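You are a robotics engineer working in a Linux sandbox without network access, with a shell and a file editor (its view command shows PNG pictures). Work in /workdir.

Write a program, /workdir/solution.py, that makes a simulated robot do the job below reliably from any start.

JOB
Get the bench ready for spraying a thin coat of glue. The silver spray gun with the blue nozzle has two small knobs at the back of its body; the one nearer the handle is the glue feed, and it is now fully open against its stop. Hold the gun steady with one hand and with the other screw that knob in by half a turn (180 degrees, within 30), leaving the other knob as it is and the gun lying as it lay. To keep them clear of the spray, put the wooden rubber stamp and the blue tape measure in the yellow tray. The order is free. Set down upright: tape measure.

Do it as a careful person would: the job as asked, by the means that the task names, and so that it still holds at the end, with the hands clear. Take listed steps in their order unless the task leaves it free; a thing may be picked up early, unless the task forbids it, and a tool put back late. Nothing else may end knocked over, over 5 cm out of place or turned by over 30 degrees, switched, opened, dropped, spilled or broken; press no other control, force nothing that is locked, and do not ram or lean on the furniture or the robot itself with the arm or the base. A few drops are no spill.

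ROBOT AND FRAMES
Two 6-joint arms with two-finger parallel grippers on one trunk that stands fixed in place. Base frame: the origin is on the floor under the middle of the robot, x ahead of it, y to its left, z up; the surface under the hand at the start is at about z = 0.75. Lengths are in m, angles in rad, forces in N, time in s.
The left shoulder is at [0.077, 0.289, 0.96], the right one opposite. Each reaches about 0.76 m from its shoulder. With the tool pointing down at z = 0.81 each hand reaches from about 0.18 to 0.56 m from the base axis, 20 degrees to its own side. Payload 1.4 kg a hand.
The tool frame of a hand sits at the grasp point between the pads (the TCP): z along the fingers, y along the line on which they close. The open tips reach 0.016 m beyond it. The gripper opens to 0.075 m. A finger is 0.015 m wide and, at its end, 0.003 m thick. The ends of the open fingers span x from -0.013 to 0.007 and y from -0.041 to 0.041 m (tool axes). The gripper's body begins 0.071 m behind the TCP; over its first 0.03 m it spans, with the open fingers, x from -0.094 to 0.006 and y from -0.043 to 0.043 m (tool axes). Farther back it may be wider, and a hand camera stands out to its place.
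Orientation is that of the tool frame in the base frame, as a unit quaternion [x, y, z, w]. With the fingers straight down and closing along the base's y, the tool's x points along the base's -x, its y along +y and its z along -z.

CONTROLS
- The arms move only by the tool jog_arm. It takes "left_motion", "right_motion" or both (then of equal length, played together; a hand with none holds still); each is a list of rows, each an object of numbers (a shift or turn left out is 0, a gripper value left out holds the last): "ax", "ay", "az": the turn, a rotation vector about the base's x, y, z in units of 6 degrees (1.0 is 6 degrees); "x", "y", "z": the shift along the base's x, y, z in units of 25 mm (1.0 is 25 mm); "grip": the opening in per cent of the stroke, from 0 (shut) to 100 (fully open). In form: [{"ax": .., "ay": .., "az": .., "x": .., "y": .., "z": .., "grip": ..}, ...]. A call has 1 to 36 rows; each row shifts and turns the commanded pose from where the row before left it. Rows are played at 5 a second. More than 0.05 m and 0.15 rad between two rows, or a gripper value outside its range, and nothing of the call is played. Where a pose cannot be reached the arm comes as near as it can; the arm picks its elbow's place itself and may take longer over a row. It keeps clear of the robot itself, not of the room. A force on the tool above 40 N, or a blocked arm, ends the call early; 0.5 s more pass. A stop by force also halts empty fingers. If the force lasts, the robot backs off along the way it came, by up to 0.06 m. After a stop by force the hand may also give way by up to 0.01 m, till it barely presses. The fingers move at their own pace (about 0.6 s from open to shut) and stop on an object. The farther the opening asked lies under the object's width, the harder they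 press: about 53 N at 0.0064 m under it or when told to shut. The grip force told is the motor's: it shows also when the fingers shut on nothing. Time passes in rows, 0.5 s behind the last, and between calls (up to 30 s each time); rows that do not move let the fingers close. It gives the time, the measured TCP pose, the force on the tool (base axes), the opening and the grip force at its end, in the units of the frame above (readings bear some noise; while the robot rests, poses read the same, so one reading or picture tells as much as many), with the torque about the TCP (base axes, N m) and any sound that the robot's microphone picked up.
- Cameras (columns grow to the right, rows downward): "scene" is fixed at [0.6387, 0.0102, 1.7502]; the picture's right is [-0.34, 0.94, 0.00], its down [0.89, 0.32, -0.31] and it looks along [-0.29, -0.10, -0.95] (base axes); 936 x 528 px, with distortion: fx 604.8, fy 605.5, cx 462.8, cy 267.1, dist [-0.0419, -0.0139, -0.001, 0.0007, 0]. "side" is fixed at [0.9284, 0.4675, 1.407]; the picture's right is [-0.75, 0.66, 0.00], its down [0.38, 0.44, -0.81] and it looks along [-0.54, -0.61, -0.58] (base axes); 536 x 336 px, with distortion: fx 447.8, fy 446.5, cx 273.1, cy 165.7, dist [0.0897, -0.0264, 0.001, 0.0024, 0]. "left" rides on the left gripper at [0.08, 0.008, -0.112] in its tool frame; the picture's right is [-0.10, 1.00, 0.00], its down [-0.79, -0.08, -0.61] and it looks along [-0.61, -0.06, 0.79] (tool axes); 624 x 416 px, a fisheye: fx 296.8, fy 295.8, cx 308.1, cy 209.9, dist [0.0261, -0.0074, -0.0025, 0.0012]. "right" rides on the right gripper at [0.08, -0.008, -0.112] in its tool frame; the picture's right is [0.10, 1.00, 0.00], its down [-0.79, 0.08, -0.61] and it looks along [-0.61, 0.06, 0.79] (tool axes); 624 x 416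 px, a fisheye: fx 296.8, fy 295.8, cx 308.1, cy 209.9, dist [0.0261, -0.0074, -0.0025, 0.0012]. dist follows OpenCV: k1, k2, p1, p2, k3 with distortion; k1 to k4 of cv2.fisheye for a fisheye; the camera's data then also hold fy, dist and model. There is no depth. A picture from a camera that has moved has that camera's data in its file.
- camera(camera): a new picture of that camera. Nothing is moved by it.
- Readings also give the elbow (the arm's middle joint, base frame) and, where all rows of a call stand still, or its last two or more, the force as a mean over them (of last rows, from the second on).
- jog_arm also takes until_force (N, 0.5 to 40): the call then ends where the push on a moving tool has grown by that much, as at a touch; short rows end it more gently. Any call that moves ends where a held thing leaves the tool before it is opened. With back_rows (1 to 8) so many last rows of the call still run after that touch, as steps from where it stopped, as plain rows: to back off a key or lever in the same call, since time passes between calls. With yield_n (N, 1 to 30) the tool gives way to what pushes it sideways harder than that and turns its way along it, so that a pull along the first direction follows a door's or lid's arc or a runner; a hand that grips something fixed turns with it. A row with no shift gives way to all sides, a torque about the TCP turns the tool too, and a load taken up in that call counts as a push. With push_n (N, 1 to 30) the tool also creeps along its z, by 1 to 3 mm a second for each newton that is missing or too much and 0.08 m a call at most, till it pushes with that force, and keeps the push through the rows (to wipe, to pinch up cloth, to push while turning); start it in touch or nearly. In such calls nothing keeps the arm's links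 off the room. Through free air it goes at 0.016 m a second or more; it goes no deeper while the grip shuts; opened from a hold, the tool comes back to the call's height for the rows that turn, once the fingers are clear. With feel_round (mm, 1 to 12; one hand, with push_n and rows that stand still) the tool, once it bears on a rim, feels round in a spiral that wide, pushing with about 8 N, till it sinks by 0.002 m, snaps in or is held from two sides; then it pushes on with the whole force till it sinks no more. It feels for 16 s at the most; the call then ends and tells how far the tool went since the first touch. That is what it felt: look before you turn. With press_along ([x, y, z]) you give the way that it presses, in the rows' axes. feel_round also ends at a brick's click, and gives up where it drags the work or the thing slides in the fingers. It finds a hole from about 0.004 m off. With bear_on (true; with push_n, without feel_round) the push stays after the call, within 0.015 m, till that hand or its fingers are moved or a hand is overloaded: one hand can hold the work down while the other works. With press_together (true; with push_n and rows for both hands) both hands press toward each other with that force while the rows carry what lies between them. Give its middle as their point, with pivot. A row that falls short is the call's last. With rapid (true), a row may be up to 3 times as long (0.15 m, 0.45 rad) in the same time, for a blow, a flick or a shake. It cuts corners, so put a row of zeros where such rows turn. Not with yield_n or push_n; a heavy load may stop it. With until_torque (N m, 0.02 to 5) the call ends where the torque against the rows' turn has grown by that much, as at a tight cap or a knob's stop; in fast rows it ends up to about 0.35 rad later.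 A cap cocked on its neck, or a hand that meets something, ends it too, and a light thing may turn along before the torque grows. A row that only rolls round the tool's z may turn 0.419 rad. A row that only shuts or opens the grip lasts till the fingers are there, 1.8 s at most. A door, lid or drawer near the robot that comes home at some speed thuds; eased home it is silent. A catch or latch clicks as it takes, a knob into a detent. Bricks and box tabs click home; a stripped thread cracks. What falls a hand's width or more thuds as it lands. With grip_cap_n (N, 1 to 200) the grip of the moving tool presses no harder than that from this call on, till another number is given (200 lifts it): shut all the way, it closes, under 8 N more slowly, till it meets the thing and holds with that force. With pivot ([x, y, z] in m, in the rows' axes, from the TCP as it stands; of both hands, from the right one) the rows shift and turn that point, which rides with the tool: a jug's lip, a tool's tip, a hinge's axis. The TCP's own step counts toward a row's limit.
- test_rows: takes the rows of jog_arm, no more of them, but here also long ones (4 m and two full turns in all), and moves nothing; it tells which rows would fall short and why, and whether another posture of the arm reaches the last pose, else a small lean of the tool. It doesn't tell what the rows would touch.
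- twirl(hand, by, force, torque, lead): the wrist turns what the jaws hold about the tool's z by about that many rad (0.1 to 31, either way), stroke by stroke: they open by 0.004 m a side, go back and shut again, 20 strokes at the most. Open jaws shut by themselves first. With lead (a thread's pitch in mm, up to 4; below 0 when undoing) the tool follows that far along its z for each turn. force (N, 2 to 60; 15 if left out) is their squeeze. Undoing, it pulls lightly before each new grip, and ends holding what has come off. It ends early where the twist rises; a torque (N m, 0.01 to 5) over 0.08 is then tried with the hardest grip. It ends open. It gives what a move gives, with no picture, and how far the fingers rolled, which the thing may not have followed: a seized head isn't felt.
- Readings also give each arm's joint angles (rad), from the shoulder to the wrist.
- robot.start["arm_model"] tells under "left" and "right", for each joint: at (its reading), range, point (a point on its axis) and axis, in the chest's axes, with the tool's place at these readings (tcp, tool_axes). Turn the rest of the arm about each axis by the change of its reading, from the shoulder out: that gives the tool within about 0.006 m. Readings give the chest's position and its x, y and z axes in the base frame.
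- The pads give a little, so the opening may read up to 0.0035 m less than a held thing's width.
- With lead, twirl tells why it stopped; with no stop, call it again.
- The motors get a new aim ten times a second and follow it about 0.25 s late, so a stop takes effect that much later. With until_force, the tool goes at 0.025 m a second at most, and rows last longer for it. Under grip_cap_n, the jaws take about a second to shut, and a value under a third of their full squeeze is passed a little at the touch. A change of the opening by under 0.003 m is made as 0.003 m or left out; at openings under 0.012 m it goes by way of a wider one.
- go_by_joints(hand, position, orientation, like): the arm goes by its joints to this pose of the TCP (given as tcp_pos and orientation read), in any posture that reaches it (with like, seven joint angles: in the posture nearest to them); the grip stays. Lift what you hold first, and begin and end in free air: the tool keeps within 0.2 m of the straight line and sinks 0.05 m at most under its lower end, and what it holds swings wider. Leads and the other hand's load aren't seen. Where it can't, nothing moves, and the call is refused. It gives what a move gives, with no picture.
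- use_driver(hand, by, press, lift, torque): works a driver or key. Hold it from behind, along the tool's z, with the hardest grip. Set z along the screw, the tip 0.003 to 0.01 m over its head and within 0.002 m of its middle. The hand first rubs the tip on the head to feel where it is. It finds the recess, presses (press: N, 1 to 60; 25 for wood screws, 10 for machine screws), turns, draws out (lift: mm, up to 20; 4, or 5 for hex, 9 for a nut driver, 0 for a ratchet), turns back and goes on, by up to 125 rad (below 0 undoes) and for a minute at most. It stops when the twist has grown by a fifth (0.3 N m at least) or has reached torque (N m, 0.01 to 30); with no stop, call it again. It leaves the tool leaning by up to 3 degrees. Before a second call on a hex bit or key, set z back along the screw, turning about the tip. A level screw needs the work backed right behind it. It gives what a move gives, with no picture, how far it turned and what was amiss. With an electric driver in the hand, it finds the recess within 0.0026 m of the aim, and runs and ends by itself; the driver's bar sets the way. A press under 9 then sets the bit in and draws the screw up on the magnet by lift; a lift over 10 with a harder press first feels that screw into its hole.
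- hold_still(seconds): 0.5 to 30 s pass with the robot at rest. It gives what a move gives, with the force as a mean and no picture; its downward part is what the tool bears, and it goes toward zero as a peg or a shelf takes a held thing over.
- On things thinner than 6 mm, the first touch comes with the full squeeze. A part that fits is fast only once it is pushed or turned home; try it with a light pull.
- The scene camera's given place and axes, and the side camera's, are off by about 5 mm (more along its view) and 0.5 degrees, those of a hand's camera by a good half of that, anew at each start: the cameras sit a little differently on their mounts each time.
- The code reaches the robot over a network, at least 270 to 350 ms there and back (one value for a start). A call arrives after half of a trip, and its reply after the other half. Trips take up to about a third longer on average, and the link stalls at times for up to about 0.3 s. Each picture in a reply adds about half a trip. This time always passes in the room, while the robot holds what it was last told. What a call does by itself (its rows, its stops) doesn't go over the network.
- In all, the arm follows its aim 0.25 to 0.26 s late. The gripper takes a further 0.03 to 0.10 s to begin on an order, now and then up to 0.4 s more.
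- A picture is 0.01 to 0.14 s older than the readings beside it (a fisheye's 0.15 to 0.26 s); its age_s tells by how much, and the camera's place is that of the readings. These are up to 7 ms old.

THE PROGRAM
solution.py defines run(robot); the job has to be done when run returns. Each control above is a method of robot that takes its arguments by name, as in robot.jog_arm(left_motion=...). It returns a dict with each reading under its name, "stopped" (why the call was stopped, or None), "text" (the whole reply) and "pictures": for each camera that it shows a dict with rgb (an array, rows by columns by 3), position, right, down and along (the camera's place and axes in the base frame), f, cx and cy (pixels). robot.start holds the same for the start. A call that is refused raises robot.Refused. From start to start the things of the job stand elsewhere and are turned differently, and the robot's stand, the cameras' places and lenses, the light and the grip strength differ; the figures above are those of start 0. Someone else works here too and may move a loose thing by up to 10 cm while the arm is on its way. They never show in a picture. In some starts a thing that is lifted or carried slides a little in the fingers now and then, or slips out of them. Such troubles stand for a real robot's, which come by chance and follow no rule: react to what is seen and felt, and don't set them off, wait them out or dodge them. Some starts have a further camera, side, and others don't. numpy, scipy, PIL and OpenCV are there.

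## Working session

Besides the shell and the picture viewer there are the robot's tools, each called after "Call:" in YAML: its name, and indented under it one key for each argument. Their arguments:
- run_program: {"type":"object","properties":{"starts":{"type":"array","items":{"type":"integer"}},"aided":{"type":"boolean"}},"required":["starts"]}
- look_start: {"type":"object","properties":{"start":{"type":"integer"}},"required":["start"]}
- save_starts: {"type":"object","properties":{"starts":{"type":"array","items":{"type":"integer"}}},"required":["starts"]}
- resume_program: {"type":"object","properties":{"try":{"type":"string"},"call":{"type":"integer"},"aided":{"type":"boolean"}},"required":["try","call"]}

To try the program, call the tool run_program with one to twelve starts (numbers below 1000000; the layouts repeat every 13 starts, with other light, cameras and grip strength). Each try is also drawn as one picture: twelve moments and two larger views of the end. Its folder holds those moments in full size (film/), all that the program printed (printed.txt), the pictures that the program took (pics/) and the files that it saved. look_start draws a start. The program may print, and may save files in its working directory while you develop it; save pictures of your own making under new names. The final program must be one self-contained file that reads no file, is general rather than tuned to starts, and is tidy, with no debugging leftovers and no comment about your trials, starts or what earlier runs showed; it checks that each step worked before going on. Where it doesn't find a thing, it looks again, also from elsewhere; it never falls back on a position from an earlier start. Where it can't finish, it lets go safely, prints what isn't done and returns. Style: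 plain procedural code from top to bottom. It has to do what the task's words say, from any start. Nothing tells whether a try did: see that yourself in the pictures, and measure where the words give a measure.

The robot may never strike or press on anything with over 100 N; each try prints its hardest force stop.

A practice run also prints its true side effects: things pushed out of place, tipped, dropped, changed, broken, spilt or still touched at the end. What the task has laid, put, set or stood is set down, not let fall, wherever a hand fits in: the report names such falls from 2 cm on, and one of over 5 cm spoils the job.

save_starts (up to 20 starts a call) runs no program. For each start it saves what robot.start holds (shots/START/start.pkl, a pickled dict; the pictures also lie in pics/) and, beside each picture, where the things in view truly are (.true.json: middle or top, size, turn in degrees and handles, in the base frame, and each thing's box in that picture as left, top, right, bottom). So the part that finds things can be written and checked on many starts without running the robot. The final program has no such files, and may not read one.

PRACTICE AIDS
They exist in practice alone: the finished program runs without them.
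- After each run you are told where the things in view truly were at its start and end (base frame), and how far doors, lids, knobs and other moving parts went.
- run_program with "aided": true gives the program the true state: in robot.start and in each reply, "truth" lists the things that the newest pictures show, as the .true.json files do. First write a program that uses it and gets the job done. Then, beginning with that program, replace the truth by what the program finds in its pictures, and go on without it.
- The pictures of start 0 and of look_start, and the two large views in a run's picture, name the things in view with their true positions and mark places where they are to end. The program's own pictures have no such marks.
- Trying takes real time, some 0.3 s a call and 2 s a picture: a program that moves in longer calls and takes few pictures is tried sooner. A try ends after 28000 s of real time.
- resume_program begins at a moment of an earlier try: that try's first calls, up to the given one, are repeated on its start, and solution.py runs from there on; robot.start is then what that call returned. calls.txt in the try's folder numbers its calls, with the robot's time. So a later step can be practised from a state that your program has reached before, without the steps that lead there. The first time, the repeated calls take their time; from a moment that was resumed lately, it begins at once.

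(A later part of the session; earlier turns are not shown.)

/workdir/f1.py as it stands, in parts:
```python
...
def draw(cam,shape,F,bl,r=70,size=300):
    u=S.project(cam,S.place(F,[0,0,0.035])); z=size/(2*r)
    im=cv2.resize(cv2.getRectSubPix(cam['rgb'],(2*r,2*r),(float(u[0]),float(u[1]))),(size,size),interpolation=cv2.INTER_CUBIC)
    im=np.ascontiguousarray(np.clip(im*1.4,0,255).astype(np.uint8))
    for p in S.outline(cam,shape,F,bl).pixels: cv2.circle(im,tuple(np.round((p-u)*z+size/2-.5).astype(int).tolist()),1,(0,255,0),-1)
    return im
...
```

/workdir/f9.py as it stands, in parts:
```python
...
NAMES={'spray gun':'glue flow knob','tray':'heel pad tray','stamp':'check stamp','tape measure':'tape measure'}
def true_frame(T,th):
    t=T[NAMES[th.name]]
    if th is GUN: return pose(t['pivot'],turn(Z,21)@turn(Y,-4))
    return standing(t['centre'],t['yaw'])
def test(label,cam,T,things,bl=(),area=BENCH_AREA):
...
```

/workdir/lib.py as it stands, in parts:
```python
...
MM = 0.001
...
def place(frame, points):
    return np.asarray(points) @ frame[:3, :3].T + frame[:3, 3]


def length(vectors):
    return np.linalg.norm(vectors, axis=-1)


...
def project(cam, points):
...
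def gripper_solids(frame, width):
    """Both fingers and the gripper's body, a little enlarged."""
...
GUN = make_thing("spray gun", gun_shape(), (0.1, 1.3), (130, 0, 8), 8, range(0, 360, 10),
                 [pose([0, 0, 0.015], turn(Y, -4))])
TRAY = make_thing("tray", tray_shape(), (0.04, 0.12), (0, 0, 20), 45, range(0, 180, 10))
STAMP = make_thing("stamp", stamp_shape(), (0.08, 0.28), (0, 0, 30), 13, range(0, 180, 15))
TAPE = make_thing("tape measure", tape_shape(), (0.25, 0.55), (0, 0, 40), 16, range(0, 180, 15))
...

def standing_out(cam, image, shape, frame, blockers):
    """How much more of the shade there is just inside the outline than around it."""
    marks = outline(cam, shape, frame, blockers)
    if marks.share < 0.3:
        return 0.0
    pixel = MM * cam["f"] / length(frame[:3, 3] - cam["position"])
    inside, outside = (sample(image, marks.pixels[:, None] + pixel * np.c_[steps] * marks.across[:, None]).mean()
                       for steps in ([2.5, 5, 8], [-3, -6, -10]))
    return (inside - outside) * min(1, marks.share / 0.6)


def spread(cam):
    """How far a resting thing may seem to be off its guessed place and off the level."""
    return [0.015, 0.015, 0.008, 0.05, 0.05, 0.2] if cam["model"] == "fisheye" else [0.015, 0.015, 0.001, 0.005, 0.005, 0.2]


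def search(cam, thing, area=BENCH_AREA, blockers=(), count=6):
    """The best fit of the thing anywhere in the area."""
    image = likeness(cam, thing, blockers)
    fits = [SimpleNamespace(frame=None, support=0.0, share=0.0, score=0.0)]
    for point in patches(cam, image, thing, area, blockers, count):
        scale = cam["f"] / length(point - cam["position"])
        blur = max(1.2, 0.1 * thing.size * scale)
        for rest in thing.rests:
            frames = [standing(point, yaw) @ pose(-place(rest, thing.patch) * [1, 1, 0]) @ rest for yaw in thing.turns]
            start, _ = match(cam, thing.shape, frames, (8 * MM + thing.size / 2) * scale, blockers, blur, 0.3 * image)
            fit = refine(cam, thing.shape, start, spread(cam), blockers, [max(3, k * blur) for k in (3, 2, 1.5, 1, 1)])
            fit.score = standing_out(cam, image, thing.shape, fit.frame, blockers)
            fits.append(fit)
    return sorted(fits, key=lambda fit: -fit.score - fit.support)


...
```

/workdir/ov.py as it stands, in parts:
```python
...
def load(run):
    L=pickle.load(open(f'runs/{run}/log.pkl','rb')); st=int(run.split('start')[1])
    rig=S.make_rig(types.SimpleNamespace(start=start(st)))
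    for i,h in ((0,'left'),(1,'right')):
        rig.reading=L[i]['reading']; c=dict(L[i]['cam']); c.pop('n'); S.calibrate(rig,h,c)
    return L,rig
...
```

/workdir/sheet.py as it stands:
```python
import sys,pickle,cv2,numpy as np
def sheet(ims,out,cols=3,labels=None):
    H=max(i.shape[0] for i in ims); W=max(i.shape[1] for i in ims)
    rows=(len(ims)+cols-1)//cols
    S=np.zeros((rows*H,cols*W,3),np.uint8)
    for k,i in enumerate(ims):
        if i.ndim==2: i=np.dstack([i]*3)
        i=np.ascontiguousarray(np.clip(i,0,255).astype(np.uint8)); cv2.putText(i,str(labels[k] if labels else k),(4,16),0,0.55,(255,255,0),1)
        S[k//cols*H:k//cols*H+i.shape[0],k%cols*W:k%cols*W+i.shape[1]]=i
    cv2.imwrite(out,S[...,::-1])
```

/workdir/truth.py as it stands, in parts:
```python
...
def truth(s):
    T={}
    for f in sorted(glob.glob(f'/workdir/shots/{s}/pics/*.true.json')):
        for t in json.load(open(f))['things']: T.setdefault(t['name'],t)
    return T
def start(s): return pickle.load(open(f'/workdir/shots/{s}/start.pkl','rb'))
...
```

```bash
cd /workdir && cat > f10.py <<'E'
from f9 import *
import f1
from sheet import sheet
if sys.argv[1]=='a':
  ims=[];lab=[]
  for s in range(20):
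    d=truth.start(s); T=truth.truth(s); cam=d['pictures']['scene']
    test(f'{s:2d}',cam,T,(GUN,TRAY,TAPE,STAMP))
    if s<10:
      for th in (TAPE,STAMP):
        F=true_frame(T,th)
        for f in [f for f in search(cam,th) if f.frame is not None and length((f.frame-F)[:2,3])>.03][:1]:
            ims.append(f1.draw(cam,th.shape,f.frame,[],45,150)); lab.append('%.2f %.2f'%(f.score,f.support))
  sheet(ims,'v/a.png',10,lab)
else:
  for s in (21,23,24,25,26,28,30,32):
    L=pickle.load(open(f'runs/014_start{s}/log.pkl','rb')); T=L[-1]['truth']
    for i,th in ((4,STAMP),(6,TAPE),(8,TRAY)):
        if i<len(L):
            c=T[NAMES[th.name]]['centre']
            test(f'{s} {i}',L[i]['cam'],T,(th,),gripper_solids(L[i]['fingers'],.075),(c[0]-.13,c[0]+.13,c[1]-.13,c[1]+.13))
E
python3 f10.py a > v/s.txt & python3 f10.py b > v/t.txt; wait; cat v/s.txt v/t.txt
```

```text
 0 | sp ok  0.27/0.66 bad 0.14/0.24 d10 y -1 | tr ok  0.69/0.74 bad 0.15/0.11 d 9 y  1 | ta ok  0.71/0.79 bad 0.61/0.50 d 8 y -3 | st ok  0.86/0.85 bad 0.39/0.45 d 9 y  1 0.4s
 1 | sp ok  0.20/0.55 bad 0.12/0.27 d 9 y -0 | tr ok  0.59/0.59 bad 0.09/0.08 d12 y  0 | ta ok  0.56/0.64 bad 0.55/0.52 d 9 y  5 | st ok  0.76/0.74 bad 0.47/0.45 d13 y  7 0.3s
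 2 | sp ok  0.26/0.75 bad 0.16/0.31 d 8 y  0 | tr ok  0.51/0.62 bad 0.15/0.12 d 4 y -0 | ta ok  0.69/0.81 bad 0.69/0.48 d 7 y  2 | st ok  0.77/0.62 bad 0.42/0.50 d 5 y -1 0.3s
 3 | sp ok  0.22/0.63 bad 0.20/0.25 d13 y  1 | tr ok  0.65/0.62 bad 0.10/0.12 d 9 y  0 | ta ok  0.80/0.97 bad 0.57/0.57 d12 y -1 | st ok  0.83/0.75 bad 0.27/0.46 d12 y -2 0.3s
 4 | sp ok  0.22/0.59 bad 0.25/0.29 d 5 y  1 | tr ok  0.70/0.75 bad 0.12/0.11 d 3 y  0 | ta ok  0.71/0.87 bad 0.71/0.56 d 2 y -2 | st ok  0.85/0.86 bad 0.41/0.40 d 2 y  2 0.3s
 5 | sp ok  0.24/0.79 bad 0.13/0.30 d 3 y -1 | tr ok  0.92/0.76 bad 0.11/0.11 d 3 y -0 | ta ok  0.90/0.94 bad 0.41/0.71 d 3 y -3 | st ok  0.79/0.79 bad 0.40/0.45 d 5 y -3 0.3s
 6 | sp ok  0.20/0.63 bad 0.09/0.22 d 5 y -0 | tr ok  0.61/0.65 bad 0.12/0.11 d12 y -0 | ta ok  0.83/0.84 bad 0.45/0.52 d 7 y  4 | st ok  0.86/0.86 bad 0.29/0.42 d 8 y -1 0.3s
 7 | sp ok  0.22/0.59 bad 0.09/0.22 d 1 y -1 | tr ok  0.77/0.78 bad 0.03/0.09 d10 y -0 | ta ok  0.71/0.71 bad 0.52/0.49 d 6 y -1 | st ok  0.85/0.77 bad 0.29/0.41 d 8 y -1 0.4s
 8 | sp BAD 0.00/0.00 bad 0.16/0.23 d99 y 78 | tr ok  0.60/0.56 bad 0.12/0.11 d14 y -1 | ta BAD 0.51/0.48 bad 0.45/0.55 d99 y-69 | st ok  0.43/0.62 bad 0.41/0.48 d18 y-10 0.3s
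 9 | sp ok  0.23/0.65 bad 0.09/0.29 d17 y -0 | tr ok  0.63/0.75 bad 0.11/0.11 d16 y  0 | ta ok  0.62/0.76 bad 0.68/0.58 d18 y -1 | st ok  0.80/0.64 bad 0.26/0.56 d19 y-11 0.3s
10 | sp ok  0.25/0.62 bad 0.26/0.29 d 1 y  0 | tr ok  0.68/0.71 bad 0.07/0.08 d 8 y -0 | ta ok  0.92/0.89 bad 0.50/0.59 d 5 y -2 | st ok  0.84/0.71 bad 0.52/0.46 d 4 y  2 0.4s
11 | sp ok  0.24/0.47 bad 0.00/0.35 d13 y -1 | tr ok  0.69/0.70 bad 0.11/0.11 d 7 y -1 | ta BAD 0.58/0.54 bad 0.62/0.64 d99 y-44 | st ok  0.41/0.39 bad 0.42/0.41 d12 y  2 0.3s
12 | sp ok  0.22/0.70 bad 0.07/0.26 d10 y -1 | tr ok  0.69/0.76 bad 0.05/0.08 d 6 y -2 | ta ok  0.86/0.73 bad 0.45/0.61 d 6 y  5 | st ok  0.30/0.61 bad 0.31/0.34 d 5 y  4 0.4s
13 | sp ok  0.26/0.69 bad 0.13/0.29 d 6 y -0 | tr ok  0.65/0.71 bad 0.12/0.11 d10 y  1 | ta ok  0.76/0.81 bad 0.60/0.53 d 4 y  1 | st ok  0.83/0.73 bad 0.51/0.50 d 8 y -5 0.4s
14 | sp ok  0.26/0.61 bad 0.14/0.26 d 3 y -1 | tr ok  0.54/0.70 bad 0.12/0.10 d 5 y  1 | ta BAD 0.00/0.00 bad 0.59/0.53 d99 y 10 | st ok  0.90/0.94 bad 0.22/0.57 d 6 y -3 0.3s
15 | sp ok  0.25/0.62 bad 0.09/0.28 d11 y -0 | tr ok  0.72/0.85 bad 0.12/0.12 d13 y -0 | ta ok  0.66/0.65 bad 0.43/0.59 d10 y  0 | st ok  0.91/0.83 bad 0.54/0.53 d10 y -2 0.3s
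16 | sp ok  0.22/0.56 bad 0.23/0.26 d11 y  1 | tr ok  0.54/0.68 bad 0.07/0.11 d 6 y  1 | ta ok  0.59/0.81 bad 0.47/0.51 d 9 y  5 | st ok  0.73/0.69 bad 0.36/0.44 d 8 y -3 0.3s
17 | sp ok  0.26/0.66 bad 0.13/0.24 d 7 y  1 | tr ok  0.69/0.77 bad 0.09/0.10 d 1 y  1 | ta ok  0.73/0.75 bad 0.71/0.59 d 3 y  4 | st ok  0.72/0.65 bad 0.40/0.52 d 2 y  3 0.3s
18 | sp ok  0.23/0.63 bad 0.08/0.25 d13 y  0 | tr ok  0.69/0.82 bad 0.11/0.11 d18 y -0 | ta ok  0.77/0.87 bad 0.49/0.52 d13 y  0 | st ok  0.86/0.70 bad 0.07/0.53 d15 y  0 0.3s
19 | sp ok  0.27/0.60 bad 0.08/0.23 d 2 y  0 | tr ok  0.54/0.56 bad 0.07/0.09 d 6 y -0 | ta ok  0.87/0.83 bad 0.49/0.51 d 3 y  4 | st ok  0.72/0.51 bad 0.38/0.49 d 9 y  4 0.4s
21 4 | st ok  0.94/0.85 bad 0.07/0.18 d13 y  0 0.2s
21 6 | ta ok  0.88/0.84 bad 0.22/0.21 d 3 y  3 0.3s
23 4 | st ok  0.94/0.80 bad 0.12/0.14 d 3 y -0 0.2s
23 6 | ta ok  0.88/0.82 bad 0.22/0.36 d 5 y -2 0.3s
23 8 | tr ok  0.81/0.95 bad 0.00/0.00 d 4 y  2 0.1s
24 4 | st ok  0.67/0.69 bad 0.00/0.00 d 5 y  3 0.2s
24 6 | ta ok  0.90/0.84 bad 0.39/0.48 d11 y  2 0.3s
24 8 | tr ok  0.78/0.99 bad 0.00/0.00 d20 y -1 0.1s
25 4 | st ok  0.96/0.91 bad 0.00/0.00 d14 y -1 0.1s
25 6 | ta ok  0.91/0.87 bad 0.08/0.32 d21 y -2 0.2s
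25 8 | tr ok  0.79/0.97 bad 0.00/0.00 d10 y -3 0.1s
26 4 | st ok  0.95/0.86 bad 0.08/0.05 d 2 y  2 0.2s
26 6 | ta ok  0.80/0.67 bad 0.27/0.33 d 3 y  1 0.2s
26 8 | tr ok  0.76/0.96 bad 0.00/0.00 d 1 y  0 0.2s
28 4 | st ok  0.89/0.84 bad 0.10/0.15 d13 y -2 0.3s
28 6 | ta ok  0.85/0.76 bad 0.18/0.21 d 9 y -3 0.2s
28 8 | tr ok  0.79/0.93 bad 0.00/0.00 d 6 y -2 0.1s
30 4 | st ok  0.95/0.84 bad 0.00/0.00 d 7 y -4 0.1s
30 6 | ta ok  0.90/0.79 bad 0.00/0.00 d15 y -1 0.1s
30 8 | tr ok  0.81/0.97 bad 0.00/0.00 d12 y -1 0.2s
32 4 | st ok  0.84/0.88 bad 0.00/0.00 d13 y -1 0.1s
32 6 | ta ok  0.93/0.84 bad 0.11/0.34 d14 y -1 0.2s
32 8 | tr ok  0.78/0.97 bad 0.00/0.00 d 9 y -3 0.1s
```

View /workdir/v/a.png

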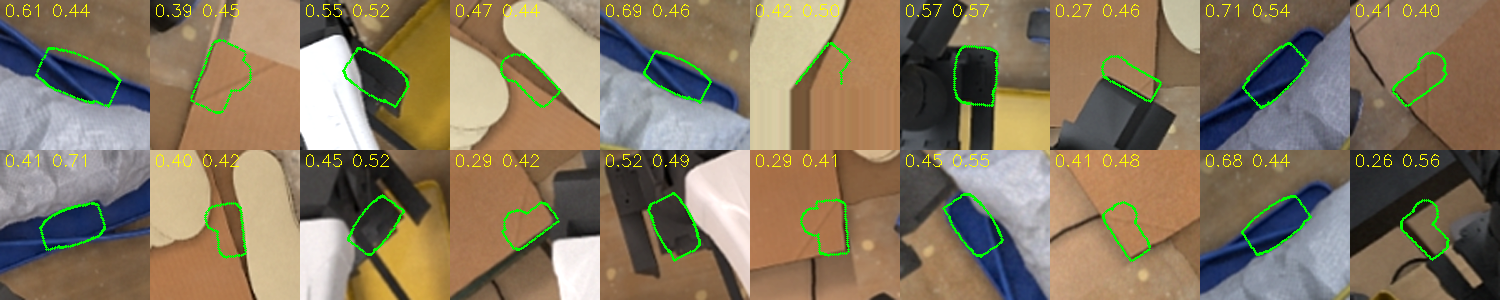

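```bash
cd /workdir && python3 - <<'E'
s=open('src/e_find.py').read()
i=s.index('def standing_out'); j=s.index('def spread')
s=s[:i]+'''def overlap(cam, image, shape, frame):
    """How well the shape's silhouette agrees with the patch of its shade that it lies on, from 0 to 1."""
    silhouette = np.zeros(image.shape, np.uint8)
    for body in shape.bodies:
        cv2.fillConvexPoly(silhouette, cv2.convexHull(np.int32(project(cam, place(frame, body)).round())), 1)
    inside = silhouette > 0
    margin = 30 * MM * cam["f"] / length(frame[:3, 3] - cam["position"])
    shown = (image > 0.5) & (cv2.distanceTransform(1 - silhouette, cv2.DIST_L2, 3) < margin)
    labels = cv2.connectedComponents(np.uint8(shown))[1]
    patch = np.isin(labels, np.unique(labels[inside & shown]))
    return (patch & inside).sum() / max((patch | inside).sum(), 1)


'''+s[j:]
s=s.replace('''            fit.score = standing_out(cam, image, thing.shape, fit.frame, blockers)
''','''            fit.overlap = overlap(cam, image, thing.shape, fit.frame)
            fit.score = (fit.support + fit.overlap) / 2 * min(1, fit.share / 0.6)
''').replace('-fit.score - fit.support','-fit.score')
open('src/e_find.py','w').write(s)
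E
cat src/[a-z]_*.py > lib.py; (python3 f10.py a > v/s.txt) & (python3 f9.py "(2,3)" ; python3 f10.py b) > v/t.txt; wait; cat v/s.txt v/t.txt | sed -E 's#/[01]\.[0-9]+##g; s/ d ?[0-9]+ y *-?[0-9]+//g'
```

```text
 0 | sp ok  0.37 bad 0.16 | tr ok  0.78 bad 0.10 | ta ok  0.76 bad 0.50 | st ok  0.88 bad 0.42 0.4s
 1 | sp ok  0.31 bad 0.16 | tr ok  0.71 bad 0.08 | ta ok  0.59 bad 0.55 | st ok  0.76 bad 0.42 0.4s
 2 | sp ok  0.41 bad 0.31 | tr ok  0.61 bad 0.10 | ta ok  0.78 bad 0.51 | st ok  0.72 bad 0.47 0.4s
 3 | sp BAD 0.34 bad 0.35 | tr ok  0.67 bad 0.10 | ta ok  0.87 bad 0.54 | st ok  0.83 bad 0.39 0.3s
 4 | sp BAD 0.33 bad 0.35 | tr ok  0.83 bad 0.10 | ta ok  0.78 bad 0.56 | st ok  0.84 bad 0.39 0.4s
 5 | sp ok  0.43 bad 0.30 | tr ok  0.86 bad 0.10 | ta ok  0.93 bad 0.61 | st ok  0.78 bad 0.40 0.3s
 6 | sp ok  0.34 bad 0.13 | tr ok  0.66 bad 0.09 | ta ok  0.85 bad 0.45 | st ok  0.88 bad 0.38 0.3s
 7 | sp ok  0.33 bad 0.11 | tr ok  0.85 bad 0.08 | ta ok  0.77 bad 0.47 | st ok  0.81 bad 0.39 0.4s
 8 | sp BAD 0.00 bad 0.33 | tr ok  0.64 bad 0.10 | ta BAD 0.49 bad 0.51 | st ok  0.54 bad 0.46 0.4s
 9 | sp ok  0.36 bad 0.17 | tr ok  0.75 bad 0.10 | ta ok  0.68 bad 0.57 | st ok  0.73 bad 0.41 0.4s
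10 | sp BAD 0.34 bad 0.42 | tr ok  0.72 bad 0.08 | ta ok  0.90 bad 0.55 | st ok  0.80 bad 0.43 0.4s
11 | sp ok  0.26 bad 0.20 | tr ok  0.75 bad 0.10 | ta BAD 0.52 bad 0.71 | st ok  0.41 bad 0.38 0.5s
12 | sp ok  0.38 bad 0.13 | tr ok  0.79 bad 0.07 | ta ok  0.80 bad 0.48 | st ok  0.51 bad 0.35 0.4s
13 | sp ok  0.38 bad 0.14 | tr ok  0.72 bad 0.10 | ta ok  0.78 bad 0.54 | st ok  0.77 bad 0.43 0.4s
14 | sp ok  0.34 bad 0.21 | tr ok  0.76 bad 0.09 | ta BAD 0.00 bad 0.52 | st ok  0.90 bad 0.30 0.4s
15 | sp ok  0.34 bad 0.21 | tr ok  0.88 bad 0.10 | ta ok  0.66 bad 0.48 | st ok  0.87 bad 0.48 0.4s
16 | sp BAD 0.31 bad 0.37 | tr ok  0.62 bad 0.09 | ta ok  0.73 bad 0.53 | st ok  0.74 bad 0.41 0.4s
17 | sp ok  0.36 bad 0.16 | tr ok  0.83 bad 0.09 | ta ok  0.73 bad 0.56 | st ok  0.71 bad 0.42 0.4s
18 | sp ok  0.35 bad 0.29 | tr ok  0.84 bad 0.10 | ta ok  0.86 bad 0.51 | st ok  0.79 bad 0.27 0.4s
19 | sp ok  0.34 bad 0.12 | tr ok  0.57 bad 0.08 | ta ok  0.87 bad 0.49 | st ok  0.66 bad 0.45 0.4s
21 2 | sp BAD 0.30 bad 0.37 | tr ok  0.94 bad 0.10 | ta ok  0.79 bad 0.58 | st ok  0.78 bad 0.39 0.4s
21 3 | sp BAD 0.11 bad 0.17 | tr ok  0.90 bad 0.12 | ta ok  0.83 bad 0.48 | st ok  0.51 bad 0.33 0.2s
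23 2 | sp ok  0.34 bad 0.27 | tr ok  0.90 bad 0.09 | ta ok  0.77 bad 0.54 | st ok  0.81 bad 0.38 0.4s
23 3 | sp ok  0.35 bad 0.15 | tr ok  0.93 bad 0.08 | ta ok  0.93 bad 0.48 | st ok  0.72 bad 0.43 0.2s
24 2 | sp ok  0.34 bad 0.30 | tr ok  0.92 bad 0.10 | ta ok  0.82 bad 0.57 | st ok  0.68 bad 0.44 0.4s
24 3 | sp BAD 0.25 bad 0.25 | tr ok  0.92 bad 0.07 | ta ok  0.90 bad 0.49 | st ok  0.59 bad 0.46 0.2s
25 2 | sp ok  0.33 bad 0.33 | tr ok  0.94 bad 0.10 | ta ok  0.92 bad 0.54 | st ok  0.72 bad 0.44 0.4s
25 3 | sp ok  0.40 bad 0.34 | tr BAD 0.73 bad 0.74 | ta ok  0.90 bad 0.44 | st ok  0.76 bad 0.71 0.2s
26 2 | sp ok  0.34 bad 0.28 | tr ok  0.96 bad 0.09 | ta ok  0.76 bad 0.58 | st ok  0.82 bad 0.42 0.4s
26 3 | sp ok  0.33 bad 0.33 | tr ok  0.73 bad 0.10 | ta BAD 0.00 bad 0.54 | st ok  0.69 bad 0.54 0.3s
28 2 | sp ok  0.37 bad 0.27 | tr ok  0.95 bad 0.10 | ta ok  0.75 bad 0.57 | st ok  0.76 bad 0.42 0.3s
28 3 | sp ok  0.38 bad 0.31 | tr ok  0.87 bad 0.10 | ta ok  0.93 bad 0.52 | st ok  0.88 bad 0.42 0.3s
30 2 | sp ok  0.34 bad 0.28 | tr ok  0.95 bad 0.10 | ta ok  0.86 bad 0.57 | st ok  0.91 bad 0.42 0.3s
30 3 | sp ok  0.42 bad 0.15 | tr ok  0.91 bad 0.10 | ta ok  0.88 bad 0.41 | st ok  0.56 bad 0.37 0.2s
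32 2 | sp ok  0.37 bad 0.30 | tr ok  0.90 bad 0.08 | ta ok  0.77 bad 0.58 | st ok  0.85 bad 0.41 0.4s
32 3 | sp ok  0.40 bad 0.16 | tr ok  0.93 bad 0.10 | ta ok  0.92 bad 0.55 | st ok  0.87 bad 0.51 0.2s
21 4 | st ok  0.88 bad 0.11 0.2s
21 6 | ta ok  0.89 bad 0.19 0.3s
23 4 | st ok  0.86 bad 0.10 0.3s
23 6 | ta ok  0.87 bad 0.35 0.3s
23 8 | tr ok  0.93 bad 0.00 0.2s
24 4 | st ok  0.72 bad 0.00 0.2s
24 6 | ta ok  0.89 bad 0.37 0.3s
24 8 | tr ok  0.95 bad 0.00 0.1s
25 4 | st ok  0.92 bad 0.00 0.2s
25 6 | ta ok  0.90 bad 0.17 0.3s
25 8 | tr ok  0.95 bad 0.00 0.1s
26 4 | st ok  0.89 bad 0.05 0.2s
26 6 | ta ok  0.73 bad 0.26 0.2s
26 8 | tr ok  0.94 bad 0.00 0.1s
28 4 | st ok  0.87 bad 0.11 0.3s
28 6 | ta ok  0.84 bad 0.25 0.3s
28 8 | tr ok  0.93 bad 0.00 0.1s
30 4 | st ok  0.88 bad 0.00 0.1s
30 6 | ta ok  0.86 bad 0.00 0.1s
30 8 | tr ok  0.95 bad 0.00 0.2s
32 4 | st ok  0.89 bad 0.00 0.2s
32 6 | ta ok  0.89 bad 0.18 0.2s
32 8 | tr ok  0.95 bad 0.00 0.2s
```

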